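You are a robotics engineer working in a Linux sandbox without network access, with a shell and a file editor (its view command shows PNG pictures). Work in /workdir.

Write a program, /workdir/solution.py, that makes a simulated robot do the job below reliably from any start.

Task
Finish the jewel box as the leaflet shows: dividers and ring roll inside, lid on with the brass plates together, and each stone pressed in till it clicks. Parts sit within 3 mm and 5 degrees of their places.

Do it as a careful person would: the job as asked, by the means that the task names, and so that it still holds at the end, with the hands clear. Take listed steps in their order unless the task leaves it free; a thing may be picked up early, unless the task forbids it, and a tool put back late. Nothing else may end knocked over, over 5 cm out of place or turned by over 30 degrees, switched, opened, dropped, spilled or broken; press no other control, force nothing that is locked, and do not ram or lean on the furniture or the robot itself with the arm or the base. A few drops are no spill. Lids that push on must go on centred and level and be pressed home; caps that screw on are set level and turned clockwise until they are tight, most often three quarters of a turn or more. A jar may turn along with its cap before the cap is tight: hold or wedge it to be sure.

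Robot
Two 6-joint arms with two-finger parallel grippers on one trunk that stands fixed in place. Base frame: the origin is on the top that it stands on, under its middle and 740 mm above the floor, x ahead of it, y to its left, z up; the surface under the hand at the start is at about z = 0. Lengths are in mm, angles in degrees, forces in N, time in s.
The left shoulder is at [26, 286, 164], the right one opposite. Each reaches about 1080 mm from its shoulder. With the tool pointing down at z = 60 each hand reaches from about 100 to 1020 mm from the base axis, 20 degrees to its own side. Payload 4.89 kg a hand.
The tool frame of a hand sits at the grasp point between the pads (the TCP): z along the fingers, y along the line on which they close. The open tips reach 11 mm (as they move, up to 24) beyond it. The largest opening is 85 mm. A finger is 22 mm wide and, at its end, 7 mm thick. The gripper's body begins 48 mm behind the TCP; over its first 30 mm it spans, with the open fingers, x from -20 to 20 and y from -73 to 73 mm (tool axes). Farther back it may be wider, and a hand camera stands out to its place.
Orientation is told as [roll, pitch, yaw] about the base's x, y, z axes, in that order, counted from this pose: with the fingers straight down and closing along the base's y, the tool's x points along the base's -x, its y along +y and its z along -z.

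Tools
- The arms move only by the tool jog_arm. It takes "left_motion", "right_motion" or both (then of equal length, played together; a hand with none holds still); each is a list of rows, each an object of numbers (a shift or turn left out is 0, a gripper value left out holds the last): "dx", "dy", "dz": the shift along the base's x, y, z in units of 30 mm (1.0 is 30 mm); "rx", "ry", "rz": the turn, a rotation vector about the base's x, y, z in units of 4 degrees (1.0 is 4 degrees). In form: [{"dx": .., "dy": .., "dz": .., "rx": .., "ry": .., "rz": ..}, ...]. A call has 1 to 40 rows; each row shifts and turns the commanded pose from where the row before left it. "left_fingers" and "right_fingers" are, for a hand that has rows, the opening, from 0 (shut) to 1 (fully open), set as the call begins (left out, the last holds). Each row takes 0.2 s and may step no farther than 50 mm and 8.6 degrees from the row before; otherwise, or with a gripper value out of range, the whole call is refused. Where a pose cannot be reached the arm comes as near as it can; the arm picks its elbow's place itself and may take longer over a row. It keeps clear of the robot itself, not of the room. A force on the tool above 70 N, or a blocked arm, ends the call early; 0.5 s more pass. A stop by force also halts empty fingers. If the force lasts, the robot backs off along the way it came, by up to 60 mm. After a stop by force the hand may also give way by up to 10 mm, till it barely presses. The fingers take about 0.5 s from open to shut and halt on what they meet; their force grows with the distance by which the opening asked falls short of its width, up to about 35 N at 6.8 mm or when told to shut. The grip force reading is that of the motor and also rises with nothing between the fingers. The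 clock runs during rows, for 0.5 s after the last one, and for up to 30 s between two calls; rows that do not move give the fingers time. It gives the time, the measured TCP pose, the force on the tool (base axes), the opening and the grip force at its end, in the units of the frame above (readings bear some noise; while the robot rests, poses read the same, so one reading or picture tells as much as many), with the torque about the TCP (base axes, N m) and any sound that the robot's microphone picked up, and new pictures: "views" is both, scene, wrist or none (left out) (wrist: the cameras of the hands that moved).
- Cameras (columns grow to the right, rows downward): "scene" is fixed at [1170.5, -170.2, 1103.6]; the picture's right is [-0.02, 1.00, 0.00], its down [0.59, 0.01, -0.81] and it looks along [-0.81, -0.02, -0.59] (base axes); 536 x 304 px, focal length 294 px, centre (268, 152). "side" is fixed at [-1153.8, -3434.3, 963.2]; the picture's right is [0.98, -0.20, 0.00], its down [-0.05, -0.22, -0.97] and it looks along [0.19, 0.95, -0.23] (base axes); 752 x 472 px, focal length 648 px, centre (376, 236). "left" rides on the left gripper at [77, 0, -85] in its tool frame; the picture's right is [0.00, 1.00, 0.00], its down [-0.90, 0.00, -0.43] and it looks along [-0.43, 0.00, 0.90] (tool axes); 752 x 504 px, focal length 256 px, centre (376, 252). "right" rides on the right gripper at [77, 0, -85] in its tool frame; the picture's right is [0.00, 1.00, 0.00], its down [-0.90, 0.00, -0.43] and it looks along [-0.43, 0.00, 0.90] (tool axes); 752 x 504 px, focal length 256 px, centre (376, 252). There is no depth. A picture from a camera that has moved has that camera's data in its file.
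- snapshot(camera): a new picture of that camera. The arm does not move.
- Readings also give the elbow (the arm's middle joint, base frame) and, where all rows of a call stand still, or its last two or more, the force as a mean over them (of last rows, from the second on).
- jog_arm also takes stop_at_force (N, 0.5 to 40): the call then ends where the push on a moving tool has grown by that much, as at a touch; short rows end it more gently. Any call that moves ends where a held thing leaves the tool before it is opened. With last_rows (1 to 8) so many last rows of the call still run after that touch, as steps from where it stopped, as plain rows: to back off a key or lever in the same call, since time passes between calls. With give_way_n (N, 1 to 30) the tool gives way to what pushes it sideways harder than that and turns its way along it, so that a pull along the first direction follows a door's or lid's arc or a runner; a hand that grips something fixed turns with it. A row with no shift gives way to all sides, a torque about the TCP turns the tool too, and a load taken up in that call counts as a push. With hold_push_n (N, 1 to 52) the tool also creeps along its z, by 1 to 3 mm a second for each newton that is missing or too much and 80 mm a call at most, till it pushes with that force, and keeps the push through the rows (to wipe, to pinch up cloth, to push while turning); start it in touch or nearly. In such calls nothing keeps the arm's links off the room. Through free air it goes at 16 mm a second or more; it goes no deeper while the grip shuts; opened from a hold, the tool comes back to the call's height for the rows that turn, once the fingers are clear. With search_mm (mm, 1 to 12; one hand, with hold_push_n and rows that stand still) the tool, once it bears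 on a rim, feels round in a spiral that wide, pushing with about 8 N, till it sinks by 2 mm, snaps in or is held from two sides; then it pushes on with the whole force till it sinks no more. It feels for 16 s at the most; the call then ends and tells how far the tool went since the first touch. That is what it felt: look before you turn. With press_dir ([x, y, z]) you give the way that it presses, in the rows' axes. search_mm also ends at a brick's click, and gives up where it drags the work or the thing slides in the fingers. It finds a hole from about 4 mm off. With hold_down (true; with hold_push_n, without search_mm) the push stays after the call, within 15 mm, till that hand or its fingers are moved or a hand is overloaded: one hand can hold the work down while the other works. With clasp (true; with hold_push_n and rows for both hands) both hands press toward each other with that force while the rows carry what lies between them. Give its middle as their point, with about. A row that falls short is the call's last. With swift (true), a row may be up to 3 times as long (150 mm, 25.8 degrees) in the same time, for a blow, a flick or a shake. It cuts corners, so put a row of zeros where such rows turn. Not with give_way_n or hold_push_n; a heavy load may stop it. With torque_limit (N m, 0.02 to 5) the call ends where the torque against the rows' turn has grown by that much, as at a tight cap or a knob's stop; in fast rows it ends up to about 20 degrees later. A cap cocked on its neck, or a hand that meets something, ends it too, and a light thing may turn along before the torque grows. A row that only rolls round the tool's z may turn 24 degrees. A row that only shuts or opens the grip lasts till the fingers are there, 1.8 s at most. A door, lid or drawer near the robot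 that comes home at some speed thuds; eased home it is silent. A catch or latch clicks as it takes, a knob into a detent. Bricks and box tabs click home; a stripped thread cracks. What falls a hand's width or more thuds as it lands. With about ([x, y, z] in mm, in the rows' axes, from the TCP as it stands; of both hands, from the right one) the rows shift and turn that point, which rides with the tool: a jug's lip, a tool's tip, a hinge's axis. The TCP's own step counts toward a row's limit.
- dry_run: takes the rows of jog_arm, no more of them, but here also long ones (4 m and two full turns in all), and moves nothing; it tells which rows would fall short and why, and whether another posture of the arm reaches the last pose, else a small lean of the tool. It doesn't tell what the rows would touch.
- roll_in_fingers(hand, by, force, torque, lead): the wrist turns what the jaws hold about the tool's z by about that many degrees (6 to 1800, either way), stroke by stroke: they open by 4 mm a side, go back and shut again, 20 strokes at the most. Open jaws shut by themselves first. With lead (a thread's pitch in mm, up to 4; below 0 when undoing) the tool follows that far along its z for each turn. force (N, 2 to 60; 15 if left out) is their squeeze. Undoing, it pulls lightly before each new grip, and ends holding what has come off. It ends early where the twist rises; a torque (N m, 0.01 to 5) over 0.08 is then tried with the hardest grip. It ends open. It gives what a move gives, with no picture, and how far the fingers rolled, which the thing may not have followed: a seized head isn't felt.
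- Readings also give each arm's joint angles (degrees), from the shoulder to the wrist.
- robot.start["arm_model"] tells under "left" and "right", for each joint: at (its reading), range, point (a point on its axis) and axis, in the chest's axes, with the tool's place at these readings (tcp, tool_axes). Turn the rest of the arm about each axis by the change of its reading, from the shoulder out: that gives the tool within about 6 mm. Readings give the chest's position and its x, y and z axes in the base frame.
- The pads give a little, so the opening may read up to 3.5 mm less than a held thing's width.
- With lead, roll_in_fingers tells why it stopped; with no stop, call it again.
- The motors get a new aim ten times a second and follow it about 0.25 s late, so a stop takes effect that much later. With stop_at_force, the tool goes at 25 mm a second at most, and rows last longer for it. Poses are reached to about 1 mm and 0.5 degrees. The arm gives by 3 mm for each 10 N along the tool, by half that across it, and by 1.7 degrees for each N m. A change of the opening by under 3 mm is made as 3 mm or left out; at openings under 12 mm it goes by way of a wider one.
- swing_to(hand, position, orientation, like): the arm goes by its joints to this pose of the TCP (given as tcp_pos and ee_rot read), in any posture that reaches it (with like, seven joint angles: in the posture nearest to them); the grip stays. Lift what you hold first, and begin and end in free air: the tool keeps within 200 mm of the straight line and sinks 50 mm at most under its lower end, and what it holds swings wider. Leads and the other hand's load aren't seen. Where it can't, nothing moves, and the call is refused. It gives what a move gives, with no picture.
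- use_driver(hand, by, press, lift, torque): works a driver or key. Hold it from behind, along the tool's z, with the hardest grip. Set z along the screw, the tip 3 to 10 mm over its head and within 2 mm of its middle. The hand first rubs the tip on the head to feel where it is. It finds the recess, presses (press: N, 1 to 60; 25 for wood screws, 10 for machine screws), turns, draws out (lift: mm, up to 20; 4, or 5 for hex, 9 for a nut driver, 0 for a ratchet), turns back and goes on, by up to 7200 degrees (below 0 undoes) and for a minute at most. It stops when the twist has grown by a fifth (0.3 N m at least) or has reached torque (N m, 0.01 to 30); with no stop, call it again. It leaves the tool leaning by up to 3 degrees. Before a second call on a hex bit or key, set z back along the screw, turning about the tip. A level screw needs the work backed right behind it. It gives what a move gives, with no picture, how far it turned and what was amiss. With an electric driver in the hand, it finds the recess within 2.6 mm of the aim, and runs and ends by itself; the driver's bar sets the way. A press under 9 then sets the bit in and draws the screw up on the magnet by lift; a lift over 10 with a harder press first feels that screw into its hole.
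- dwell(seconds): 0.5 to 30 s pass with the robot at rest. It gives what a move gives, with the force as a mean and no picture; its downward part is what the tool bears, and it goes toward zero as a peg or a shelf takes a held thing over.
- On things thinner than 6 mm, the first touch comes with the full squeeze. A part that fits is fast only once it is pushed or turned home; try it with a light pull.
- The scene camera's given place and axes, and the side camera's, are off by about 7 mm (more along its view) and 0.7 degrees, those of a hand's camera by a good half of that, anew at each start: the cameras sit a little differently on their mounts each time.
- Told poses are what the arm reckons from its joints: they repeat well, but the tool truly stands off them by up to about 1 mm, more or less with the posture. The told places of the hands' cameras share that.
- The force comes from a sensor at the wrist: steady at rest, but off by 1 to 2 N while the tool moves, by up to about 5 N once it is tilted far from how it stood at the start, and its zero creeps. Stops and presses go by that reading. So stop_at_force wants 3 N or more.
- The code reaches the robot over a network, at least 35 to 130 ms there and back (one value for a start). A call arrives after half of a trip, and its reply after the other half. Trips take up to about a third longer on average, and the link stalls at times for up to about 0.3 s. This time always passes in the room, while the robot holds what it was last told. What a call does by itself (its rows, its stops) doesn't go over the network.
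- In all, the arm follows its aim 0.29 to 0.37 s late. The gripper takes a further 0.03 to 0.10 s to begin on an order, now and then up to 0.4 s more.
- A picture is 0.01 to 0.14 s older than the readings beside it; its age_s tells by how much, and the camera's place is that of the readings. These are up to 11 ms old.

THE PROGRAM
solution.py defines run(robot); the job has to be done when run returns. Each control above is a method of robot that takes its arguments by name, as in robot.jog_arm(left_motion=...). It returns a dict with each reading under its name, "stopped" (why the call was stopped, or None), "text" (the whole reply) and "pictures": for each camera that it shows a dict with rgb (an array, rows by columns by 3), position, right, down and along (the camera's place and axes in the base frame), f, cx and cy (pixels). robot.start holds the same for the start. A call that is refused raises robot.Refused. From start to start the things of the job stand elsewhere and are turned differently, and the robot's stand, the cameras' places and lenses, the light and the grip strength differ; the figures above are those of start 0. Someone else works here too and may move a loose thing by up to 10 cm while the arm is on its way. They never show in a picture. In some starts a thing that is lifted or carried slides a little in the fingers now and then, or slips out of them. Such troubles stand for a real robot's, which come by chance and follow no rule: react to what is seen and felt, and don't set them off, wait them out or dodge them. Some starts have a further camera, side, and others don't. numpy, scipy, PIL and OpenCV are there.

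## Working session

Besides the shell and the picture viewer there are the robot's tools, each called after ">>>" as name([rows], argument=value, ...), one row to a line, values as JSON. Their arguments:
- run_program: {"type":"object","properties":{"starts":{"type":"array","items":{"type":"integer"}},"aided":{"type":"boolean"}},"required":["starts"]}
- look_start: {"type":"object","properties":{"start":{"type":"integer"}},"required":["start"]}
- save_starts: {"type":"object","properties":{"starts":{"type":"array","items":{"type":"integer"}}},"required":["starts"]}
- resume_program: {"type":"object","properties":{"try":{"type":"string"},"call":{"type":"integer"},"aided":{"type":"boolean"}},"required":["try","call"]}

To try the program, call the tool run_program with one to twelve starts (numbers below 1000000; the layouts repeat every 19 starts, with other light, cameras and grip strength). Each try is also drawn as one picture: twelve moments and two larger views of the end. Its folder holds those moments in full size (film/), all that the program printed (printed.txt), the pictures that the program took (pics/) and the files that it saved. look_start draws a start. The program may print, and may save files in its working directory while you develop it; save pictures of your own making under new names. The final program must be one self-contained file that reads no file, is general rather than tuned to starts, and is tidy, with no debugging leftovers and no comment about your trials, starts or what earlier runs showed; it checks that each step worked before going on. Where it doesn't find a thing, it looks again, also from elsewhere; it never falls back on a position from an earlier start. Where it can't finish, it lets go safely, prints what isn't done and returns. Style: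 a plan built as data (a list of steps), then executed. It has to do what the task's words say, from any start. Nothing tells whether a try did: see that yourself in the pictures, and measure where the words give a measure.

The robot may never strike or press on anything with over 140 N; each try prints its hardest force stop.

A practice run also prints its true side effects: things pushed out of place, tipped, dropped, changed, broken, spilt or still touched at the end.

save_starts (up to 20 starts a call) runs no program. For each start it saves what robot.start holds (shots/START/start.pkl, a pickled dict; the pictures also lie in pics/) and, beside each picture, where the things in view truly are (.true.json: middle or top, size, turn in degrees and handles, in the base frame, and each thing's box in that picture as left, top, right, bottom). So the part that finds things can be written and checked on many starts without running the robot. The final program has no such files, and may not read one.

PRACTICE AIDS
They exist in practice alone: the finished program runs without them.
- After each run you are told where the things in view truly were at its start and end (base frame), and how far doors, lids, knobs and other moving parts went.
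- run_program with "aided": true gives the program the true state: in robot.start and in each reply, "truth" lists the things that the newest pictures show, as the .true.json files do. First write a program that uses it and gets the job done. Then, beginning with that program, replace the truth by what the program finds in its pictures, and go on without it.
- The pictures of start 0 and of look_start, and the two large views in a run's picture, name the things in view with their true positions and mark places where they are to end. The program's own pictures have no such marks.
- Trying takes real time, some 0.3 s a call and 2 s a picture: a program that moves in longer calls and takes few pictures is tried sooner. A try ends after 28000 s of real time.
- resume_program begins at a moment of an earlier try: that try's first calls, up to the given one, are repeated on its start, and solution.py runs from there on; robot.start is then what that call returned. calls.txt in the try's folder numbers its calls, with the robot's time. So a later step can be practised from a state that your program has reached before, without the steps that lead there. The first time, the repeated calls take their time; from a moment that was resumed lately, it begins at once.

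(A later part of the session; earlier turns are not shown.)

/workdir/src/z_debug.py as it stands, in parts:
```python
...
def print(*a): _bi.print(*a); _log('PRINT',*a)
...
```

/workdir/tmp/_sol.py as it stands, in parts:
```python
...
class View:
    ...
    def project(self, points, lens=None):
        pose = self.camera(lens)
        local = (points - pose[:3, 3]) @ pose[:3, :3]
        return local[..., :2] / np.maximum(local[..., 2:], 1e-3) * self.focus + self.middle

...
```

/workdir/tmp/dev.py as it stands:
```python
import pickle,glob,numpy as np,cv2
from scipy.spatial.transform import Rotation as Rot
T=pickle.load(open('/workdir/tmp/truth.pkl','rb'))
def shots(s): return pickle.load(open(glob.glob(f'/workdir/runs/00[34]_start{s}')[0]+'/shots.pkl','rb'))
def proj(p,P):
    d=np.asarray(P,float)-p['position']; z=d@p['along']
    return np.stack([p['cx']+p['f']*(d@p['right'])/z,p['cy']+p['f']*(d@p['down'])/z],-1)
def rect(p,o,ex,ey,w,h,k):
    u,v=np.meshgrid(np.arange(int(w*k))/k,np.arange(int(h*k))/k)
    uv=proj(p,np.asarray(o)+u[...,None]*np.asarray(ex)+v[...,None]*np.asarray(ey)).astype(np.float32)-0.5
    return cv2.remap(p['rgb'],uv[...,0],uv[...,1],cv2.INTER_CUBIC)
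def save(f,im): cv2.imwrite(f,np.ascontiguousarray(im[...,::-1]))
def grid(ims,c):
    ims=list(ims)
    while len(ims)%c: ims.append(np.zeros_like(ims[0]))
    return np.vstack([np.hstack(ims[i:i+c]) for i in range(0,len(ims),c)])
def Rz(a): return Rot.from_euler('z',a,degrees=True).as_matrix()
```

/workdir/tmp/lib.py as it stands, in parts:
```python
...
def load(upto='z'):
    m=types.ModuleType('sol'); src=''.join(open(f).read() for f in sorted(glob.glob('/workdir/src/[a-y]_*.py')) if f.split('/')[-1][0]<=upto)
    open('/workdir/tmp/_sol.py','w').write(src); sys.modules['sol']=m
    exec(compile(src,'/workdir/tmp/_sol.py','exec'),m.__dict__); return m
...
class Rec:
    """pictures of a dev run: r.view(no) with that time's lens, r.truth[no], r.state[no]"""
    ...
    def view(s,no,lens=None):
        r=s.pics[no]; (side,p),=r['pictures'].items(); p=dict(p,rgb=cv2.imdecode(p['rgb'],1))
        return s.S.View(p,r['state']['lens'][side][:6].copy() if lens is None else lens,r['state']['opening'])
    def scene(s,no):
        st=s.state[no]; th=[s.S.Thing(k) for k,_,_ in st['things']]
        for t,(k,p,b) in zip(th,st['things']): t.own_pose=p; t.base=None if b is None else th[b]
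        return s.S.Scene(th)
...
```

```bash
cd /workdir; cat src/h_eyes.py src/i_job.py src/z_debug.py
```

```text
# ---------------------------------------------------------------- moving about and looking

MAST = Shape([tower(ellipse(48, 48), [(1, 0), (1, 55)], "black"), block((-150, 45), 20, (0, 900), "black")])
ARM_FOOT = Shape([tower(ellipse(76, 76), [(1, 0), (1, 100)], "black"),
                  tower(ellipse(62, 62), [(1, 0), (1, 235)], "black")])
SURVEY = [(440, 250, 0), (440, -200, 0), (280, -230, 12), (270, 90, 12)]   # TCP x, y and pitch
SLOTS = 26


class Station:
    """The two arms, of which one works at a time, and what their cameras have seen."""

    def __init__(self, robot):
        self.arms = [Arm(robot, "left"), Arm(robot, "right")]
        self.fixtures = [(MAST, shift())] + [(ARM_FOOT, shift(*arm.base)) for arm in self.arms]
        kinds = ["box", "leaflet", "lid", "tray", "bead", "board", "rack", "long divider",
                 "short divider", "ring roll"] + [kind for kind, cups in CUPS.items() for _ in cups]
        self.scene = Scene([Thing(kind) for kind in kinds])

    def thing(self, kind):
        return next(thing for thing in self.scene.things if thing.kind == kind)

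    def terrain(self, *left_out):
        return Terrain(self.scene.bodies(self.arm.load, *left_out) + self.fixtures)

    def way_to(self, goal, fingers=None, terrain=None):
        arm = self.arm
        load = apply(arm.hold, outline_points(arm.load.shape)) if arm.load else None
        path = arm.route(goal, terrain or self.terrain(), opening=fingers, load=load)
        return path if path is not None and arm.reaches(path) else None

    def travel(self, *goals):
        """Goes to the first of these tool poses to which there is a way."""
        for goal in goals:
            path = self.way_to(goal)
            if path is not None:
                return self.arm.follow(path)
        raise Trouble("there is no clear way for the hand")

    def park(self, arm):
        if not arm.parked:
            arm.swing(140 * arm.sign)
            arm.parked = True

    def use(self, arm):
        """Parks the other arm behind the robot and brings this one out."""
        self.park(next(other for other in self.arms if other is not arm))
        self.arm = arm
        if arm.parked:
            arm.swing(-25 * arm.sign)
            arm.parked = False

    def look(self):
        """Takes a picture and follows up anything that is no longer where it was."""
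        view = self.arm.look()
        for thing in self.scene.things if self.arm.calibrated else ():
            if thing.pose is not None and thing.base is None and thing is not self.arm.load:
                self.scene.follow(thing, view)
        return view

    def look_at(self, thing, slant, earlier=(), facing=None):
        """A close view of a thing, or of its last place: at a slant from the vertical, from a new side."""
        arm, lost = self.arm, thing.pose is None
        target, radius = (thing.last_seen * [1, 1, 0], 330) if lost else (thing.centre, thing.shape.radius)
        terrain, others = self.terrain(), self.scene.bodies(thing, thing.base) + self.fixtures
        pitch, fingers = min(0, 25.4 + (12 if radius < 25 else -6) - slant), None if arm.load else 85
        yaws = np.arange(0, 360, 15)
        sights = np.array([(turn(z=yaw) @ turn(y=-slant))[:3, 2] for yaw in yaws])
        faults = 400.0 * (cast(others, target + [0, 0, 4], sights)[0] < 250)
        for view in earlier:
            faults += 900 * np.maximum(sights @ unit(view.eye - target) - 0.7, 0)
        if facing is not None:
            faults += 900 * (1 - abs(np.cos(np.radians(yaws - facing))))
        distances = np.array([170, 215, 280]) + radius / 3
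        tools = np.array([shift(*target + distance * sight) @ turn(z=yaw) @ turn(y=pitch) @ DOWN @
                          shift(*-MOUNT[:3, 3])
                          for yaw, sight in zip(yaws, sights) for distance in distances])
        spins = arm.posture(np.array([arm.pose, *tools])).spin
        costs = (strain(arm, shift(z=-18) @ tools, 85, terrain) + np.add.outer(faults, distances).ravel() +
                 abs(spins[1:] - spins[0]) / 3 + norm((tools - arm.pose)[:, :3, 3], axis=1) / 5)
        for k in np.argsort(costs)[:12]:
            path = self.way_to(tools[k], fingers, terrain) if costs[k] < np.inf else None
            if path is not None:
                arm.follow(path, fingers=fingers)
                return self.look()
        raise Trouble(f"the {thing.name} cannot be looked at")

    def look_for(self, thing):
        """Searches round the place where a thing has gone missing."""
        views = []
        while thing.pose is None and len(views) < 3:
            views.append(self.look_at(thing, 20 * bool(views), views))
            self.scene.find(thing, views, thing.last_seen, 130 + 60 * len(views))

    def survey(self, second_look=False):
        """Looks over the whole table and finds whatever is not known."""
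        arm, views = self.arm, []
        arm.go(placed(arm.pose, [*arm.pose[:2, 3], HIGH]), fingers=85)
        for x, y, pitch in SURVEY:
            tool = shift(x, y * arm.sign, HIGH) @ turn(z=-20 * arm.sign) @ turn(y=pitch) @ DOWN
            if second_look:
                tool = shift(30, -60 * arm.sign, -20) @ tool @ turn(z=-50 * arm.sign)
            path = self.way_to(tool)
            if path is not None:
                arm.follow(path)
                views.append(self.look())
        self.search(views)
        if not arm.calibrated and self.thing("box").pose is not None:
            self.calibrate(views)
            for thing in self.scene.things:
                if thing.base is None and thing.kind != "box":
                    thing.lose()
            self.search(views)

    def search(self, views):
        box = self.thing("box")
        for thing in self.scene.things:
            if thing.pose is not None or thing.base is not None:
                continue
            if thing.kind == "leaflet" and box.pose is not None:
                self.scene.find(thing, views, box.centre, 520)
            elif not (thing.kind.endswith("divider") and self.find_in_rack(thing, views)):
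                if self.scene.find(thing, views) and thing.kind in ("box", "lid", "rack", "board"):
                    self.scene.settle(thing, views)

    def find_in_rack(self, divider, views):
        """Tries the divider in either slot of the rack; tells whether it stands there."""
        rack, shape = self.thing("rack"), divider.shape
        if rack.pose is None:
            return False
        others = self.scene.bodies(divider)
        taken = [thing.own_pose[1, 3] for thing in self.scene.things
                 if thing.base is rack and thing is not divider]
        poses = [rack.pose @ shift(x, y, 4) for x in range(-12, 13, 3) for y in (SLOTS, -SLOTS)
                 if all(y * other < 0 for other in taken)]
        pose = max(poses, key=lambda pose: edge_support(shape, pose, views, others)[0])
        ways = [fit([(shape, pose @ turn(z=spin))], views, others, (5, 0.5, 0.5, 1, 0.3, 0.5),
                    (3, 2, 1.5), rack.pose)[0] for spin in (0, 180)[:3 - len(shape.spins)]]
        supports = [edge_support(shape, pose, views, others) for pose in ways]
        best = np.argmax([support for support, _ in supports])
        if supports[best][0] < -0.12 * supports[best][1]:
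            return False
        divider.base = rack
        divider.pose = ways[best]
        return True

    def calibrate(self, views=()):
        """Learns how the camera sits on the hand by looking at the box from several sides."""
        box, close = self.thing("box"), []
        for slant, side in ((32, 90), (8, 0), (32, 90), (25, 0)):
            close.append(self.look_at(box, slant, close, yaw_of(box.pose) + side))
        views = close + list(views)
        for reaches in ((22, 15, 10, 7, 5), (9, 6, 4, 2.5, 1.5)):
            box.pose = fit([box.body], views, self.scene.bodies(box), LEVEL, reaches, calibrate=True)[0]
        if not any(thing.base is box for thing in self.scene.things):
            self.scene.settle(box, views)
        self.arm.calibrated = True

    def refit(self, thing, views, play=NEARLY_LEVEL):
        """Fits a known thing closely; gives the share of its edges that are there."""
        others = self.scene.bodies(thing)
        pose = fit([thing.body], views, others, play, (5, 3, 1.5))[0]
        support, total = edge_support(thing.shape, pose, views, others)
        thing.pose = pose
        return support / max(total, 1) + 0.35

    def track(self, thing, view):
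        """Fits a thing in a close view, also if it has been moved a little."""
        if thing.pose is not None and self.refit(thing, [view]) < 0.45:
            self.scene.refind(thing, view)
            if thing.pose is not None:
                thing.pose = fit([thing.body], [view], self.scene.bodies(thing), LEVEL, (12, 8, 5))[0]
                if self.refit(thing, [view]) < 0.4:
                    thing.lose()
        if thing.pose is None:
            raise Trouble(f"the {thing.name} is not where it was")

    def inspect(self, part):
        """Looks at a part closely, from as many sides as it takes to tell how it lies."""
        rack, views = self.thing("rack"), []
        for slant in (0, 48, 48, 48):
            facing = yaw_of(part.pose) + 90 if part.kind.endswith("divider") else None
            views.append(self.look_at(part, slant, views, facing if len(views) < 2 else None))
            if part.pose is None:
                raise Trouble(f"the {part.name} is not where it was")
            if part.base is rack:
                self.refit(rack, views)
                if not self.find_in_rack(part, views):
                    part.lose()
                    raise Trouble(f"the {part.name} is not in the rack")
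                if len(views) > (part.kind == "long divider"):
                    break
            else:
                quality, lead = self.scene.settle(part, views)
                if quality < 0.2:
                    part.lose()
                    raise Trouble(f"the {part.name} is not where it was")
                if lead > 60 and len(views) > (part.kind != "lid"):
                    break
        return views


# ---------------------------------------------------------------- the job

Step = namedtuple("Step", "kind base seat entry")    # entry: height over the seat at which it goes in
PLAN = [
    Step("short divider", "box", shift(CROSSING, 0, FLOOR) @ turn(z=90), RIM - FLOOR),
    Step("long divider", "box", shift(0, 0, FLOOR), RIM - FLOOR),
    Step("ring roll", "box", shift(26.5, 25, FLOOR), RIM - FLOOR),
    Step("lid", "box", shift(0, 0, LID_FOOT), RIM - LID_FOOT),
    *[Step(kind, "lid", shift(x, y, LID_TOP), 4.5) for kind, cups in CUPS.items() for x, y in cups],
]
ATTEMPTS = 6


class Job(Station):
    """Carries out the steps of the plan."""

    def __init__(self, robot):
        super().__init__(robot)
        self.seated = []

    def seat_of(self, step):
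        base = self.thing(step.base)
        if base.pose is None:
            raise Trouble(f"the {base.name} is not where it was")
        return base.pose @ step.seat

    def part_for(self, step):
        """The loose part of the step's kind that is nearest to its seat; looks for it if need be."""
        for second_look in (False, True, None):
            parts = [thing for thing in self.scene.things if thing.kind == step.kind and
                     thing not in self.seated and thing.pose is not None]
            if parts and self.thing(step.base).pose is not None:
                return min(parts, key=lambda part: norm(part.centre - self.seat_of(step)[:3, 3]))
            if second_look is not None:
                self.survey(second_look)
        raise Trouble(f"the {step.kind} or the {step.base} is not to be seen")

    def moves_for(self, arm, part, step, final):
        """The arm's ways to bring the part to its seat, or else to a better place; cheapest first."""
        terrain = self.terrain(part)
        if not final:
            moves = shifting_moves(arm, part, free_spots(part, self.arms, terrain), terrain)
        elif tilt_of(part.pose) < 6:
            moves = seating_moves(arm, part, self.seat_of(step), terrain)
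        else:
            moves = []
        return sorted(moves, key=lambda move: move.cost)

    def choose_arm(self, part, step, shunned):
        def cost(arm):
            moves = self.moves_for(arm, part, step, True)
            detour = 0 if moves else 200
            moves = moves or self.moves_for(arm, part, step, False)
            return ((moves[0].cost + detour if moves else 2000) + 70 * (arm is not self.arm) +
                    300 * shunned.count(arm))

        self.use(min(self.arms, key=cost))
        if not self.arm.calibrated:
            self.arm.set_fingers(85)
            self.calibrate()

    def choose_move(self, part, step):
        """The cheapest move that the robot says it can make, and the way to its start."""
        arm, terrain, tried = self.arm, self.terrain(), []
        for move in (move for final in (True, False) for move in self.moves_for(arm, part, step, final)[:40]):
            grasp, put = part.pose @ move.grip.tool, move.goal @ move.grip.tool
            if any(norm(grasp - other) < 0.01 for other in tried):
                continue
            way = arm.route(self.above(part, move), terrain, opening=move.opening)
            carry = arm.route(shift(z=50) @ put, terrain, shift(z=25) @ grasp, move.grip.width)
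            if way is None or carry is None:
                continue
            if arm.reaches(np.array([*way[::4], way[-1], grasp, *carry[::4], carry[-1], put])):
                return move, way
            tried.append(grasp)
        raise Trouble(f"the {part.name} is out of reach")

    @staticmethod
    def above(part, move):
        return part.pose @ move.grip.tool @ shift(z=-(22 + part.shape.size[2]))

    def pick(self, part, move, way, views):
        arm = self.arm
        arm.follow(way, fingers=move.opening)
        before = part.pose
        view = self.look()
        if part.pose is None or mismatch(part.shape, part.pose, before)[0] > 3:
            raise Trouble(f"the {part.name} has moved")
        if self.refit(part, [view] + views[:1], (3, 3, 1, 0.2, 0.2, 3)) < 0.2:
            raise Trouble(f"the {part.name} has moved")
        grasp, above = part.pose @ move.grip.tool, self.above(part, move)
        arm.aim(above, (1, 1, 3))
        if arm.feel(grasp, 8, 5):
            arm.go(above)
            raise Trouble(f"the fingers met something at the {part.name}")
        arm.aim(grasp, (1, 1, 0.7))
        off = (inv(arm.pose) @ grasp)[:3, 3]
        arm.set_fingers(0)
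        if abs(arm.opening - move.grip.width) > 3:
            arm.set_fingers(move.opening)
            arm.go(above)
            raise Trouble(f"the fingers missed the {part.name}")
        part.ride_on(None)
        arm.load, arm.hold = part, shift(off[0], 0, off[2]) @ inv(move.grip.tool)
        arm.go(shift(z=18) @ arm.pose, 12)

    def check_hold(self, view):
        """Sees how the part sits in the fingers, and takes note if it has slid."""
        arm, part = self.arm, self.arm.load
        shape, others, held = part.shape, self.scene.bodies(part), view.tool @ arm.hold
        evidence, swivels = Evidence(shape, [view], others), part.kind in ("lid", "round")

        def trial(start, play, reaches):
            pose = fit([(shape, start)], [view], others, play, reaches, view.tool)[0]
            support, length = edge_support(shape, pose, [view], others)
            colour, area = evidence.agreement(pose)
            return support / max(length, 1) + 0.5 * colour / max(area, 1), pose

        merit, pose = trial(held, (0.2, 0.2, 0.1, 0.05, 0.1, 0.1), (2, 1.5))
        slides = [shift(x) @ turn(y=lean) for x in (0, 4, -4) for lean in (0, 9, -9)]
        slides += [turn(z=angle) for angle in (6, -6, 12, -12)] * swivels
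        best, slid = max((trial(view.tool @ slide @ arm.hold, (2, 0.3, 1.5, 0.3, 4, 4 if swivels else 0.3),
                                (6, 4, 2.5, 1.5)) for slide in slides), key=lambda trial: trial[0])
        self.debug = (round(merit, 2), round(best, 2), inv(view.tool) @ slid, arm.hold)
        arm.hold = inv(view.tool) @ (slid if best > merit + 0.15 else pose)
        part.pose = arm.pose @ arm.hold

    def set_down(self, move):
        arm = self.arm
        tool = move.goal @ inv(arm.hold)
        self.travel(shift(z=18) @ tool)
        arm.feel(shift(z=-1) @ tool, 4, 2)
        arm.release(move.opening)
        arm.go(arm.pose @ shift(z=-45), 25)

    def line_up(self, step, tool_at):
        """Brings the held part just over its seat, as seen from there."""
        arm, base = self.arm, self.thing(step.base)
        height = max(step.entry + 14, 32)
        for _ in range(4):
            tool = tool_at(height)
            spots = [tool]
            if step.kind == "lid":     # the lid would hide the box
                back = 135 - apply(inv(tool) @ base.pose, base.shape.points)[:, 0].max()
                spots = [tool @ shift(-back, aside) for aside in (0, 110, -110)] + spots
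            self.travel(*spots)
            view = self.look()
            self.check_hold(view)
            self.track(base, view)
            if norm((tool_at(height) - tool)[:3, 3]) < 8:
                break
        if step.kind == "lid":
            self.travel(tool_at(height))
        arm.aim(tool_at(step.entry + 3))

    def lower(self, step, tool_at):
        """Lowers the part into its seat and presses it home; tells whether it went in."""
        arm = self.arm

        def sunk():
            return (arm.pose - tool_at(0))[2, 3] < (6 if step.kind.endswith("divider") else 3)

        if step.kind == "ring roll":
            terrain = self.terrain()
            return not arm.feel(release_pose(step.kind, tool_at(0), arm.opening, terrain), 5, 2)
        arm.heard = ""
        arm.feel(tool_at(-6), 6, 2)
        if not sunk():
            arm.search()
        if step.base == "lid":
            return arm.press(38, till_click=True) or sunk()
        if sunk() and step.kind == "lid":
            arm.press(18)
        return sunk()

    def seat(self, step, part, move):
        arm = self.arm
        spin = inv(self.seat_of(step)) @ move.goal
        spin = turn(z=min(part.shape.spins, key=lambda angle: abs(wrapped(angle - yaw_of(spin)))))

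        def tool_at(height):
            return shift(z=height) @ self.seat_of(step) @ spin @ inv(arm.hold)

        for _ in range(2):
            self.line_up(step, tool_at)
            if self.lower(step, tool_at):
                arm.release(arm.opening + 9)
                part.pose = self.seat_of(step) @ spin
                arm.go(shift(z=step.entry + 30) @ arm.pose, 25)
                return
        raise Trouble(f"the {part.name} does not go in")

    def confirm(self, step, part):
        """Looks whether the part sits where it belongs."""
        base = self.thing(step.base)
        if step.kind == "lid":
            base.ride_on(part)
            part.level = LID_FOOT
            self.track(part, self.look_at(part, 12))
            return True
        part.ride_on(base)
        view = self.look_at(part, 12)
        self.track(base, view)
        self.refit(part, [view], (5, 5, 1, 1, 1, 5))
        distance, angle = mismatch(part.shape, part.pose, self.seat_of(step))
        return distance < 2.5 and angle < 4

    def tidy_up(self):
        """Looks for what has gone missing, and sets down what the hand still holds."""
        arm = self.arm
        for thing in self.scene.things:
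            if thing.pose is None and thing.base is None and thing.last_seen is not None:
                try:
                    self.look_for(thing)
                finally:
                    thing.last_seen = None
        if arm.load:
            part = arm.load
            spot = free_spots(part, self.arms, self.terrain())[0]
            self.set_down(Move(0, None, arm.opening + 14, resting(part.shape, UPRIGHT, yaw_of(part.pose), spot), False))

    def perform(self, step):
        shunned = []
        for _ in range(ATTEMPTS):
            try:
                self.tidy_up()
                part = self.part_for(step)
                self.choose_arm(part, step, shunned)
                views = self.inspect(part)
                try:
                    move, way = self.choose_move(part, step)
                except Trouble:
                    shunned.append(self.arm)
                    raise
                self.pick(part, move, way, views)
                if not move.final:
                    self.set_down(move)
                    continue
                self.seat(step, part, move)
                if self.confirm(step, part):
                    self.seated.append(part)
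                    return True
                part.ride_on(None)
            except Trouble as trouble:
                print(f"{step.kind}: {trouble}")
        return False


def run(robot):
    job = Job(robot)
    job.use(job.arms[0])
    job.survey()
    for number, step in enumerate(PLAN):
        if not job.perform(step):
            print("Not done:", ", ".join(left.kind for left in PLAN[number:]))
            break
    job.arm.swing(20 * job.arm.sign)


# ======== dev harness (never in the final file)
import pickle as _pk, time as _tm, traceback as _tb, builtins as _bi
_KIND={'jewel box':'box','jewel box lid':'lid','divider rack':'rack','stone board':'board','oval stone':'oval','round stone':'round','square stone':'square','ring roll':'ring roll','short divider':'short divider','long divider':'long divider'}
_PROFILE=False; _LOG=[None]; _REC=[]; _ST={'t':0,'n':0,'pic':0,'truth':[],'job':None}; _SNAP=[]
np.set_printoptions(suppress=True)
def _log(*a): _bi.print(f"[{_ST['n']} p{_ST['pic']} t{_ST['t']:.0f}]",*a,file=_LOG[0],flush=True)
def print(*a): _bi.print(*a); _log('PRINT',*a)
def _err(th,pose=None):
    pose=th.pose if pose is None else pose
    if pose is None: return 'None'
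    c=apply(pose,th.shape.centre); ts=[t for t in _ST['truth'] if _KIND.get(t['name'])==th.kind]
    s=f"{c.round(1).tolist()} y{yaw_of(pose):.1f} T{tilt_of(pose):.1f}"
    if not ts: return s
    t=min(ts,key=lambda t:norm(c-t['centre'])); y=min((wrapped(yaw_of(pose)+sp-t['yaw']) for sp in th.shape.spins),key=abs)
    return s+f" ERR {(c-t['centre']).round(1).tolist()} y{y:.1f} trueT{t['tilt']}"
def _state(job): return dict(things=[(t.kind,None if t.own_pose is None else t.own_pose.copy(),None if t.base is None else job.scene.things.index(t.base)) for t in job.scene.things],lens={a.side:a.lens.copy() for a in job.arms},side=job.arm.side,load=job.scene.things.index(job.arm.load) if job.arm.load else None,hold=job.arm.hold,opening=job.arm.opening)
class _Proxy:
    def __init__(s,r): s._r=r; s.start=r.start; s.Refused=r.Refused
    def __getattr__(s,name):
        def call(**kw):
            try: rep=getattr(s._r,name)(**kw)
            except s.Refused as e:
                _REC.append((name,kw,str(e))); _log('REFUSED',name,e); raise
            _ST['n']+=1; _ST['t']=rep.get('t',_ST['t']); rec=dict(rep)
            if rep.get('pictures'):
                _ST['pic']+=1; _ST['truth']=rep.get('truth',[]); rec['state']=_state(_ST['job']); rec['no']=_ST['pic']
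                rec['pictures']={k:dict(p,rgb=cv2.imencode('.png',p['rgb'])[1]) for k,p in rep['pictures'].items()}
            _REC.append((name,kw,rec))
            if name=='jog_arm' and (rep['stopped'] or 'stop_at_force' in kw or 'hold_push_n' in kw or rep.get('heard')):
                h='left' if 'left_motion' in kw else 'right'
                _log('   jog',{k:v for k,v in kw.items() if 'motion' not in k},rep[h+'_tcp_pos'],'F',rep[h+'_wrist_force'],'w',rep[h+'_width'],(rep['stopped'] or '').replace('the force on the tool changed by as much as was asked; the commanded pose now li','TOUCH|').split('|')[0][:200],rep.get(f'the {h} tool went since the first touch',''),rep.get('heard',''))
            if name=='dry_run' and 'short' in rep['text']: _log('   dry',rep['text'][:170])
            return rep
        return call
def _wrap(cls,name,fmt):
    if not hasattr(cls,name): return
    f=getattr(cls,name)
    def g(s,*a,**k):
        r=f(s,*a,**k); m=fmt(s,r,*a)
        if m: _log(name,m)
        return r
    setattr(cls,name,g)
_wrap(Scene,'find',lambda s,r,t,v,*a:f"{t.kind} v{len(v)} {r} {_err(t)}" if len(v)<3 or not r else None)
_wrap(Scene,'settle',lambda s,r,t,v,*a:f"{t.kind} v{len(v)} {np.round(r,2)} {_err(t)}")
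_wrap(Station,'refit',lambda s,r,t,v,*a:f"{t.kind} {np.round(r,2)} {_err(t)}")
_wrap(Station,'find_in_rack',lambda s,r,t,v:f"{t.kind} v{len(v)} {r} {_err(t)}")
_wrap(Station,'calibrate',lambda s,r,*a:f"{s.arm.side} {s.arm.lens.round(2)} {_err(s.thing('box'))}")
_wrap(Job,'choose_move',lambda s,r,p,*a:f"{p.kind} {s.arm.side} cost {r[0].cost:.0f} final {r[0].final} open {r[0].opening} tooltilt {180-tilt_of(p.pose@r[0].grip.tool):.0f}")
_wrap(Job,'confirm',lambda s,r,st,p:f"{p.kind} {r} {np.round(mismatch(p.shape,p.pose,s.seat_of(st)),1) if p.pose is not None else None}")
def _hold(s,r,v,*a):
    p=s.arm.load; c=p.shape.centre; m,b,slid,old=s.debug
    return f"{p.kind} {m} {b} {'SLID' if b>m+.15 else ''} d {(apply(slid,c)-apply(old,c)).round(1)} {turn_of(slid@inv(old)).round(1)} w{s.arm.opening} held: {_err(p,v.tool@s.arm.hold)}"
_wrap(Job,'check_hold',_hold)
_init=Job.__init__
def _i(s,*a): _ST['job']=s; _init(s,*a)
Job.__init__=_i
_run=run
def run(robot):
    _LOG[0]=open('log.txt','w'); t0=_tm.process_time(); t1=_tm.time()
    import cProfile,pstats; pr=cProfile.Profile(_tm.process_time)
    try: pr.runcall(_run,_Proxy(robot)) if _PROFILE else _run(_Proxy(robot))
    except BaseException:
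        _log(_tb.format_exc()); _bi.print(_tb.format_exc()[-500:])
    if _PROFILE: pstats.Stats(pr,stream=open('prof.txt','w')).sort_stats('cumtime').print_stats(60)
    _log('END cpu',round(_tm.process_time()-t0),'wall',round(_tm.time()-t1))
    _pk.dump(({k:v for k,v in robot.start.items() if k!='pictures'},_REC),open('rec.pkl','wb'))
```

```bash
cd /workdir; cat tmp/lib.py tmp/ed.py build.sh; cat tmp/t_st2.py; ls runs | tail -30; ls runs/012_start0
```

```text
import sys,glob,pickle,types,time
import numpy as np, cv2
from dev import T,shots,save,grid
def load(upto='z'):
    m=types.ModuleType('sol'); src=''.join(open(f).read() for f in sorted(glob.glob('/workdir/src/[a-y]_*.py')) if f.split('/')[-1][0]<=upto)
    open('/workdir/tmp/_sol.py','w').write(src); sys.modules['sol']=m
    exec(compile(src,'/workdir/tmp/_sol.py','exec'),m.__dict__); return m
KIND={'jewel box':'box','jewel box lid':'lid','divider rack':'rack','stone board':'board','oval stone':'oval','round stone':'round','square stone':'square','leaflet':'leaflet','ring roll':'ring roll','short divider':'short divider','long divider':'long divider'}
PAL=np.array([(200,200,200),(120,120,200),(255,255,255),(40,40,40),(150,90,40),(255,0,90),(255,255,0),(255,200,150),(190,60,255),(0,255,255),(255,130,0),(255,0,0),(0,0,255)],np.float32)
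def classmap(v): 
    s=v.shares; return (s@PAL+(1-s.sum(2))[...,None]*[0,160,0]).clip(0,255).astype(np.uint8)
KIND.update({'scrap tray':'tray','cracked bead':'bead'})
def err(S,kind,pose,truth):
    """(xy error, z error, yaw error, tilt, true tilt) against the nearest true thing of that kind"""
    sh=S.SHAPES[kind]; c=S.apply(pose,sh.centre if kind!='leaflet' else np.array([0,0,132.]))
    ts=[t for t in truth if KIND.get(t['name'])==kind]
    if not ts: return None
    t=min(ts,key=lambda t:np.linalg.norm(c-t['centre'])); d=c-t['centre']
    y=min((S.wrapped(S.yaw_of(pose)+sp-t['yaw']) for sp in sh.spins),key=abs) if kind not in('round','bead') else 0
    return np.hypot(*d[:2]),d[2],y,S.tilt_of(pose),t['tilt']
def overlay(S,v,bodies,others=(),k=1,crop=None):
    im=cv2.resize(v.rgb,None,fx=k,fy=k,interpolation=cv2.INTER_CUBIC)
    for i,(sh,p) in enumerate(bodies):
        e=S.expected_edges(v,sh,p,list(bodies[:i])+list(bodies[i+1:])+list(others))
        for u in e.pixels: cv2.circle(im,tuple(np.rint((u+.5)*k-.5).astype(int).tolist()),0 if k<3 else 1,(0,255,0),-1)
    if crop:
        u=np.clip(v.project(S.apply(bodies[0][1],bodies[0][0].centre)),crop,v.size-crop).astype(int)
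        im=im[(u[1]-crop)*k:(u[1]+crop)*k,(u[0]-crop)*k:(u[0]+crop)*k]
    return im
class Rec:
    """pictures of a dev run: r.view(no) with that time's lens, r.truth[no], r.state[no]"""
    def __init__(s,S,run):
        d=glob.glob(f'/workdir/runs/{run}*')[0] if isinstance(run,str) else glob.glob(f'/workdir/runs/{run[0]:03d}_start{run[1]}')[0]
        s.S=S; s.start,s.rec=pickle.load(open(d+'/rec.pkl','rb')); s.pics={r['no']:r for n,kw,r in s.rec if isinstance(r,dict) and 'no' in r}
        s.truth={k:r.get('truth',[]) for k,r in s.pics.items()}; s.state={k:r['state'] for k,r in s.pics.items()}
    def view(s,no,lens=None):
        r=s.pics[no]; (side,p),=r['pictures'].items(); p=dict(p,rgb=cv2.imdecode(p['rgb'],1))
        return s.S.View(p,r['state']['lens'][side][:6].copy() if lens is None else lens,r['state']['opening'])
    def scene(s,no):
        st=s.state[no]; th=[s.S.Thing(k) for k,_,_ in st['things']]
        for t,(k,p,b) in zip(th,st['things']): t.own_pose=p; t.base=None if b is None else th[b]
        return s.S.Scene(th)
    def true(s,no,kind):
        S=s.S; out=[]
        for t in s.truth[no]:
            if KIND.get(t['name'])==kind:
                out.append(S.shift(*t['centre'])@S.turn(z=t['yaw'])@S.shift(*-S.SHAPES[kind].centre))
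        return out
def sub(f,a,b,n=1):
    f='/workdir/src/'+f; s=open(f).read(); assert s.count(a)>=1,(f,a); open(f,'w').write(s.replace(a,b) if n==0 else s.replace(a,b,n))
def cut(f,a,b,new):
    f='/workdir/src/'+f; s=open(f).read(); i=s.index(a); j=s.index(b,i) if b else len(s); open(f,'w').write(s[:i]+new+s[j:])
#!/bin/sh
# build.sh [final]
cd /workdir/src
if [ "$1" = final ]; then cat [a-y]_*.py > ../solution.py; else cat [a-z]_*.py > ../solution.py; fi
python -m py_compile ../solution.py && wc -l ../solution.py; rm -rf ../__pycache__
from lib import *
from scipy.optimize import minimize
np.set_printoptions(suppress=True,precision=2,linewidth=200)
S=load(); kind=sys.argv[1]; groups=[]
for st in (0,1,4,9):
    r=Rec(S,(12,st)); g={}
    for no in r.pics:
        if no<9: continue
        v=r.view(no)
        if not v.lens.any(): continue
        for t in r.truth[no]:
            if KIND.get(t['name'])==kind and t['tilt']==0 and t['centre'][2]<9 and np.linalg.norm(v.eye-t['centre'])<230 and v.inside(v.project(np.array(t['centre'],float)),60) and v.project(np.array(t['centre'],float))[1]<290:
                g.setdefault((tuple(t['centre']),t['yaw'],v.lens.round(1).tobytes()),[]).append(v)
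    for (c,y,_),vs in g.items():
        if len(vs)>1 and not(st==1 and c[0]==212): groups.append((S.shift(c[0],c[1],0)@S.turn(z=y),vs[:6]))
print(kind,len(groups),sum(len(g[1]) for g in groups))
def make(x):
    if kind=='square':
        half,cut,h,H,top=x; return S.stone_shape(S.octagon(half,cut),[(1,0),(1,h),(top,H)],'orange',90,[S.UPRIGHT])
    a,b,h,H,e=x; t=np.radians([0,15,30,45,60,75,87])
    return S.stone_shape(S.ellipse(a,b if kind=='oval' else a,32),[(1,0)]+[(np.cos(u)**e,h+(H-h)*np.sin(u)**e) for u in t],{'oval':'purple','round':'teal'}[kind],180,[S.UPRIGHT])
x=np.array({'oval':[11,16,8,16,1],'round':[10.5,10.5,8,16,1],'square':[9.5,3,10.5,14,.65]}[kind],float)
def cost(x):
    sh=make(x); tot=n=0
    for p,vs in groups:
        p=S.fit([(sh,p)],vs,[],S.LEVEL,(3,2))[0]
        for v in vs:
            e=S.expected_edges(v,sh,p,[],True); o,c=S.found_edges(e,2); tot+=(c*e.length*o**2/(o**2+1)).sum(); n+=(c*e.length).sum()
    return tot/n
print(cost(x))
res=minimize(cost,x,method='Nelder-Mead',options=dict(maxfev=140,initial_simplex=np.vstack([x,x+np.diag([-.3,-.3,-1.5,-.7,.1])])))
print(res.x,res.fun); sh=make(res.x); ims=[]
for p,vs in groups[:4]:
    p=S.fit([(sh,p)],vs,[],S.LEVEL,(3,2))[0]; ims+=[overlay(S,v,[(sh,p)],[],k=5,crop=26) for v in vs[:3]]
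save(kind+'.png',grid(ims[:10],5))
003_start4
003_start5
003_start6
003_start7
003_start8
003_start9
004_start10
004_start11
004_start12
004_start13
004_start14
004_start15
004_start16
004_start17
004_start18
005_start4
006_start4
007_start13
008_start0
009_start0
010_start0
010_start4
011_start0
011_start1
011_start4
011_start9
012_start0
012_start1
012_start4
012_start9
calls.txt
film
film.png
log.txt
pics
printed.txt
rec.pkl
solution.py
```

```bash
cd /workdir; cut -c1-210 runs/012_start0/log.txt | tail -90
```

```text
[14 p4 t19] settle board v4 [0.67  inf] [268.6, -190.8, 3.0] y89.8 T0.0 ERR [-4.4, -0.8, 0.0] y-0.2 trueT0
[14 p4 t19] settle rack v4 [0.85  inf] [418.0, 309.7, 6.0] y75.3 T0.0 ERR [-1.0, 2.7, 0.0] y1.3 trueT0
[14 p4 t19] find_in_rack long divider v4 True [442.4, 300.7, 16.5] y75.5 T0.0 ERR [-1.6, 0.7, -0.5] y-178.5 trueT0
[14 p4 t19] find_in_rack short divider v4 True [392.6, 315.3, 16.5] y75.3 T0.2 ERR [-1.4, 1.3, -0.5] y1.3 trueT0
[26 p8 t41] settle box v8 [   0.8  1689.07] [364.8, 87.4, 21.0] y-159.7 T0.0 ERR [-0.2, 0.4, -0.0] y0.3 trueT0
[26 p8 t41] calibrate left [ 2.88  3.96  5.95  0.21 -0.14 -0.21] [364.8, 87.4, 21.0] y-159.7 T0.0 ERR [-0.2, 0.4, -0.0] y0.3 trueT0
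[26 p8 t41] settle lid v4 [   0.59 1583.98] [434.6, -199.4, 23.0] y-91.6 T0.0 ERR [-0.4, -0.4, -0.0] y0.4 trueT0
[26 p8 t41] settle board v4 [0.64  inf] [273.8, -188.7, 3.0] y90.0 T0.0 ERR [0.8, 1.3, 0.0] y-0.0 trueT0
[26 p8 t41] settle rack v4 [0.8 inf] [419.6, 307.1, 6.0] y74.6 T0.0 ERR [0.6, 0.1, -0.0] y0.6 trueT0
[29 p9 t50] refit rack 0.66 [419.1, 307.3, 6.0] y74.2 T0.0 ERR [0.1, 0.3, -0.0] y0.2 trueT0
[29 p9 t50] find_in_rack short divider v1 True [394.3, 314.1, 16.5] y74.3 T0.9 ERR [0.3, 0.1, -0.5] y0.3 trueT0
[30 p9 t50] choose_move short divider left cost 6 final True open 24 tooltilt 1
[32 p10 t54] refit short divider 0.85 [394.3, 314.0, 16.4] y74.3 T0.9 ERR [0.3, 0.0, -0.6] y0.3 trueT0
[35 p10 t60]    jog {'stop_at_force': 8} [395.0, 313.7, 40.7] F [0.5, -0.2, -0.5] w 23.7   
[44 p11 t75] check_hold short divider 0.65 0.72  d [ 0.6  0.1 -0.6] [ 0.   0.7 -0.1] w6.1 held: [384.8, 96.1, 69.0] y-70.0 T0.3 ERR [-0.2, 0.1, -0.0] y0.0 trueT1
[44 p11 t75] refit box 0.77 [364.5, 87.6, 21.2] y-159.8 T0.0 ERR [-0.5, 0.6, 0.2] y0.2 trueT0
[46 p11 t82]    jog {'stop_at_force': 6} [385.4, 94.6, 45.2] F [0.3, -0.2, 0.3] w 6.1 stopped in row 22 (left hand): TOUCH  
[51 p12 t87] refit box 0.77 [364.7, 87.5, 21.0] y-159.7 T0.0 ERR [-0.3, 0.5, -0.0] y0.3 trueT0
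[51 p12 t87] refit short divider 0.8 [385.2, 95.1, 20.6] y-69.9 T0.1 ERR [0.2, 0.1, -0.4] y0.1 trueT0
[51 p12 t87] confirm short divider True [0.4 0.2]
[54 p13 t90] refit rack 0.61 [418.9, 307.4, 5.9] y74.3 T0.0 ERR [-0.1, 0.4, -0.1] y0.3 trueT0
[54 p13 t90] find_in_rack long divider v1 True [444.2, 300.2, 16.5] y74.3 T0.5 ERR [0.2, 0.2, -0.5] y-179.7 trueT0
[57 p14 t92] refit rack 0.67 [419.3, 307.2, 6.0] y74.2 T0.0 ERR [0.3, 0.2, 0.0] y0.2 trueT0
[57 p14 t92] find_in_rack long divider v2 True [444.2, 300.2, 17.1] y-105.7 T0.5 ERR [0.2, 0.2, 0.1] y0.3 trueT0
[58 p14 t92] choose_move long divider left cost 10 final True open 24 tooltilt 1
[60 p15 t96] refit long divider 0.87 [444.2, 299.9, 17.3] y-105.7 T0.6 ERR [0.2, -0.1, 0.3] y0.3 trueT0
[61 p15 t99]    jog {'stop_at_force': 8} [440.3, 285.3, 40.3] F [0.4, 0.3, -0.1] w 24.0   
[68 p16 t108] check_hold long divider 0.61 0.8 SLID d [ 0.5  0.2 -1.9] [0.  1.7 0.1] w6.1 held: [363.7, 88.3, 71.8] y-159.9 T1.8 ERR [-0.3, 0.3, 2.8] y0.1 trueT1
[68 p16 t108] refit box 0.75 [364.4, 87.6, 21.1] y-159.7 T0.0 ERR [-0.6, 0.6, 0.1] y0.3 trueT0
[70 p16 t115]    jog {'stop_at_force': 6} [350.0, 81.8, 46.0] F [-0.4, 0.4, 0.2] w 6.1 stopped in row 20 (left hand): TOUCH  
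[75 p17 t120] refit box 0.75 [364.5, 87.7, 21.1] y-159.7 T0.0 ERR [-0.5, 0.7, 0.1] y0.3 trueT0
[75 p17 t120] refit long divider 0.67 [364.6, 87.3, 21.0] y-159.7 T0.2 ERR [-0.4, 0.3, 0.0] y0.3 trueT0
[75 p17 t120] confirm long divider True [0.5 0.2]
[78 p18 t122] settle ring roll v1 [   0.85 1440.86] [194.2, 144.0, 12.0] y100.9 T0.0 ERR [0.2, -0.0, -0.0] y-0.1 trueT0
[81 p19 t124] settle ring roll v2 [   0.79 1519.49] [194.1, 144.4, 12.0] y100.9 T0.0 ERR [0.1, 0.4, -0.0] y-0.1 trueT0
[82 p19 t124] choose_move ring roll left cost 5 final True open 54 tooltilt 0
[84 p20 t128] refit ring roll 0.63 [194.2, 144.3, 11.0] y100.9 T0.0 ERR [0.2, 0.3, -1.0] y-0.1 trueT0
[85 p20 t132]    jog {'stop_at_force': 8} [194.1, 144.2, 33.7] F [0.0, -0.5, -0.5] w 54.1   
[91 p21 t141] check_hold ring roll 0.41 0.47  d [ 0.2  0.2 -1.6] [0.  1.9 0.1] w35.8 held: [348.6, 55.7, 68.2] y-159.9 T0.4 ERR [0.6, 0.7, -0.8] y0.1 trueT0
[91 p21 t141] refit box 0.74 [364.3, 87.8, 21.1] y-159.6 T0.0 ERR [-0.7, 0.8, 0.1] y0.4 trueT0
[94 p21 t147]    jog {'stop_at_force': 5} [347.6, 54.2, 67.5] F [0.2, 0.0, -0.1] w 35.8   
[99 p22 t152] refit box 0.79 [364.6, 87.5, 21.1] y-159.7 T0.0 ERR [-0.4, 0.5, 0.1] y0.3 trueT0
[99 p22 t152] refit ring roll 0.92 [347.6, 54.7, 20.9] y-159.5 T0.3 ERR [-0.4, 0.7, 0.9] y-0.5 trueT0
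[99 p22 t152] confirm ring roll True [1.2 0.4]
[102 p23 t154] settle lid v1 [   0.77 3464.86] [434.4, -199.2, 23.0] y-91.8 T0.0 ERR [-0.6, -0.2, -0.0] y0.2 trueT0
[103 p23 t154] choose_move lid left cost 4 final True open 38 tooltilt 0
[105 p24 t157] refit lid 0.74 [434.3, -199.2, 22.4] y-91.7 T0.1 ERR [-0.7, -0.2, -0.6] y0.3 trueT0
[106 p24 t161]    jog {'stop_at_force': 8} [434.4, -198.9, 49.8] F [0.3, 0.3, -0.2] w 38.1   
[111 p25 t168] check_hold lid 0.55 0.58  d [-0.5  0.3  0.3] [ 0.   0.3 -0.3] w19.8 held: [370.2, 26.1, 90.1] y-159.9 T0.2 ERR [0.2, 0.1, 0.1] y0.1 trueT0
[111 p25 t168] refit box 0.7 [364.7, 87.8, 21.1] y-159.6 T0.0 ERR [-0.3, 0.8, 0.1] y0.4 trueT0
[116 p25 t176]    jog {'stop_at_force': 6} [364.7, 88.0, 85.4] F [0.5, -0.1, -2.0] w 19.8 stopped in row 9 (left hand): TOUCH  
[117 p25 t178]    jog {'stop_at_force': 18} [364.8, 87.9, 85.4] F [-0.2, 0.1, -1.8] w 19.8 stopped in row 7 (left hand): TOUCH  
[122 p26 t183] refit lid 0.73 [364.8, 88.3, 58.0] y-159.1 T0.0 ERR [-0.2, 1.3, -0.0] y-0.1 trueT0
[122 p26 t183] confirm lid True [0. 0.]
[125 p27 t186] settle oval v1 [  0.93 210.99] [158.6, -8.0, 8.0] y32.1 T0.0 ERR [-0.4, 0.0, -0.0] y-3.9 trueT0
[128 p28 t188] settle oval v2 [  0.89 569.24] [158.7, -8.1, 8.0] y32.2 T0.0 ERR [-0.3, -0.1, -0.0] y-3.8 trueT0
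[129 p28 t188] choose_move oval left cost 6 final True open 40 tooltilt 0
[131 p29 t191] refit oval 0.63 [158.7, -7.8, 7.6] y32.4 T0.0 ERR [-0.3, 0.2, -0.4] y-3.6 trueT0
[132 p29 t194]    jog {'stop_at_force': 8} [159.0, -7.6, 30.6] F [-0.3, 0.3, -0.3] w 40.0   
[137 p30 t200] check_hold oval 0.54 0.92 SLID d [-0.6 -0.  -0.2] [ 0.   9.4 -0. ] w22.1 held: [314.5, 68.0, 92.0] y20.9 T9.2 ERR [0.5, 0.0, 0.0] y-4.1 trueT0
[137 p30 t200] refit lid 0.62 [365.2, 87.6, 57.8] y-158.9 T0.0 ERR [0.2, 0.6, -0.2] y0.1 trueT0
[139 p30 t204]    jog {'stop_at_force': 6} [312.1, 71.7, 84.7] F [0.3, 0.4, 0.7] w 22.1 stopped in row 7 (left hand): TOUCH  
[140 p30 t206]    jog {'stop_at_force': 18} [312.3, 70.9, 84.2] F [-0.6, 0.9, 1.7] w 22.1 stopped in row 8 (left hand): TOUCH  
[141 p30 t209]    jog {'stop_at_force': 28} [312.2, 70.8, 83.7] F [-0.3, 0.7, 2.3] w 22.1 stopped in row 11 (left hand): TOUCH  
[142 p30 t212]    jog {'stop_at_force': 38} [312.4, 70.8, 81.0] F [0.2, -0.3, 2.5] w 22.1 stopped in row 14 (left hand): TOUCH  
[147 p31 t217] refit lid 0.76 [365.5, 87.8, 57.8] y-159.0 T0.0 ERR [0.5, 0.8, -0.2] y-0.0 trueT0
[147 p31 t217] refit oval 0.88 [314.3, 66.7, 59.9] y22.8 T0.0 ERR [0.3, -0.3, -1.1] y-1.2 trueT0
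[147 p31 t217] confirm oval True [1.2 1.9]
[150 p32 t220] settle oval v1 [  0.97 207.58] [413.2, -332.4, 8.0] y51.7 T0.0 ERR [0.2, 0.6, -0.0] y-2.3 trueT0
[153 p33 t223] settle oval v2 [  0.91 501.22] [413.1, -333.0, 8.0] y51.7 T0.0 ERR [0.1, -0.0, 0.0] y-2.3 trueT0
[154 p33 t223] choose_move oval left cost 7 final True open 40 tooltilt 0
[156 p34 t226] refit oval 0.67 [413.3, -332.5, 7.6] y51.6 T0.0 ERR [0.3, 0.5, -0.4] y-2.4 trueT0
[158 p34 t230]    jog {'stop_at_force': 8} [413.0, -332.7, 30.9] F [-0.1, 0.4, 0.4] w 39.7   
[163 p35 t238] check_hold oval 0.75 0.98 SLID d [-0.5 -0.   0.1] [ 0.   9.4 -0. ] w22.1 held: [417.4, 107.3, 91.3] y21.2 T9.4 ERR [0.4, 0.3, 0.3] y-2.8 trueT0
[163 p35 t238] refit lid 0.66 [365.5, 87.3, 57.8] y-159.1 T0.0 ERR [0.5, 0.3, -0.2] y-0.1 trueT0
[168 p35 t246]    jog {'stop_at_force': 6} [415.7, 110.3, 85.2] F [-0.2, 0.0, 1.5] w 22.1 stopped in row 6 (left hand): TOUCH  
[169 p35 t248]    jog {'stop_at_force': 18} [416.0, 110.0, 84.7] F [0.0, 1.2, 1.9] w 22.1 stopped in row 9 (left hand): TOUCH  
[170 p35 t251]    jog {'stop_at_force': 28} [416.1, 109.8, 83.3] F [0.0, 0.0, 1.5] w 22.1 stopped in row 12 (left hand): TOUCH  
[171 p35 t255]    jog {'stop_at_force': 38} [416.1, 110.0, 81.3] F [0.1, 0.4, 1.9] w 22.1 stopped in row 14 (left hand): TOUCH  
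[176 p36 t260] refit lid 0.75 [366.0, 87.8, 57.8] y-159.1 T0.0 ERR [-0.0, 0.8, -0.2] y-0.1 trueT0
[176 p36 t260] refit oval 0.84 [417.9, 106.1, 59.8] y21.7 T0.0 ERR [0.9, 0.1, -1.2] y-1.3 trueT0
[176 p36 t260] confirm oval True [1.  0.9]
[176 p36 t260] PRINT round: the round stone cannot be looked at
[176 p36 t260] PRINT round: the round stone cannot be looked at
[176 p36 t260] PRINT round: the round stone cannot be looked at
[176 p36 t260] PRINT round: the round stone cannot be looked at
[176 p36 t260] PRINT round: the round stone cannot be looked at
[176 p36 t260] PRINT round: the round stone cannot be looked at
[176 p36 t260] PRINT Not done: round, round, square, square
[177 p36 t266] END cpu 26 wall 313
```

```bash
cd /workdir/tmp; cat > t_a.py <<'E'
from lib import *
S=load(); r=Rec(S,(12,0)); ims=[]
for no in (28,30,33,35):
    v=r.view(no); sc=r.scene(no)
    ov=[t for t in r.truth[no] if t['name']=='oval stone']
    t=min(ov,key=lambda t:np.linalg.norm(v.project(np.array(t['centre'],float))-v.middle))
    u=v.project(np.array(t['centre'],float)).astype(int); c=50 if no in(30,35) else 25
    im=v.rgb[u[1]-c:u[1]+c,u[0]-c:u[0]+c]; ims.append(cv2.resize(im,(400,400),interpolation=cv2.INTER_CUBIC)); print(no,t)
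save('a.png',grid(ims,4))
E
OMP_NUM_THREADS=1 python t_a.py; cat dev.py | head -40
```

```text
28 {'name': 'oval stone', 'centre': [159.0, -8.0, 8.0], 'size': [22.0, 32.0, 16.0], 'yaw': -144.0, 'tilt': 0, 'foot_top_z': [0.0, 16.0]}
30 {'name': 'oval stone', 'centre': [314.0, 68.0, 92.0], 'size': [22.0, 32.0, 16.0], 'yaw': -155.0, 'tilt': 0, 'foot_top_z': [84.0, 100.0]}
33 {'name': 'oval stone', 'centre': [413.0, -333.0, 8.0], 'size': [22.0, 32.0, 16.0], 'yaw': -126.0, 'tilt': 0, 'foot_top_z': [0.0, 16.0]}
35 {'name': 'oval stone', 'centre': [417.0, 107.0, 91.0], 'size': [22.0, 32.0, 16.0], 'yaw': -156.0, 'tilt': 0, 'foot_top_z': [83.0, 99.0]}
import pickle,glob,numpy as np,cv2
from scipy.spatial.transform import Rotation as Rot
T=pickle.load(open('/workdir/tmp/truth.pkl','rb'))
def shots(s): return pickle.load(open(glob.glob(f'/workdir/runs/00[34]_start{s}')[0]+'/shots.pkl','rb'))
def proj(p,P):
    d=np.asarray(P,float)-p['position']; z=d@p['along']
    return np.stack([p['cx']+p['f']*(d@p['right'])/z,p['cy']+p['f']*(d@p['down'])/z],-1)
def rect(p,o,ex,ey,w,h,k):
    u,v=np.meshgrid(np.arange(int(w*k))/k,np.arange(int(h*k))/k)
    uv=proj(p,np.asarray(o)+u[...,None]*np.asarray(ex)+v[...,None]*np.asarray(ey)).astype(np.float32)-0.5
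    return cv2.remap(p['rgb'],uv[...,0],uv[...,1],cv2.INTER_CUBIC)
def save(f,im): cv2.imwrite(f,np.ascontiguousarray(im[...,::-1]))
def grid(ims,c):
    ims=list(ims)
    while len(ims)%c: ims.append(np.zeros_like(ims[0]))
    return np.vstack([np.hstack(ims[i:i+c]) for i in range(0,len(ims),c)])
def Rz(a): return Rot.from_euler('z',a,degrees=True).as_matrix()
```

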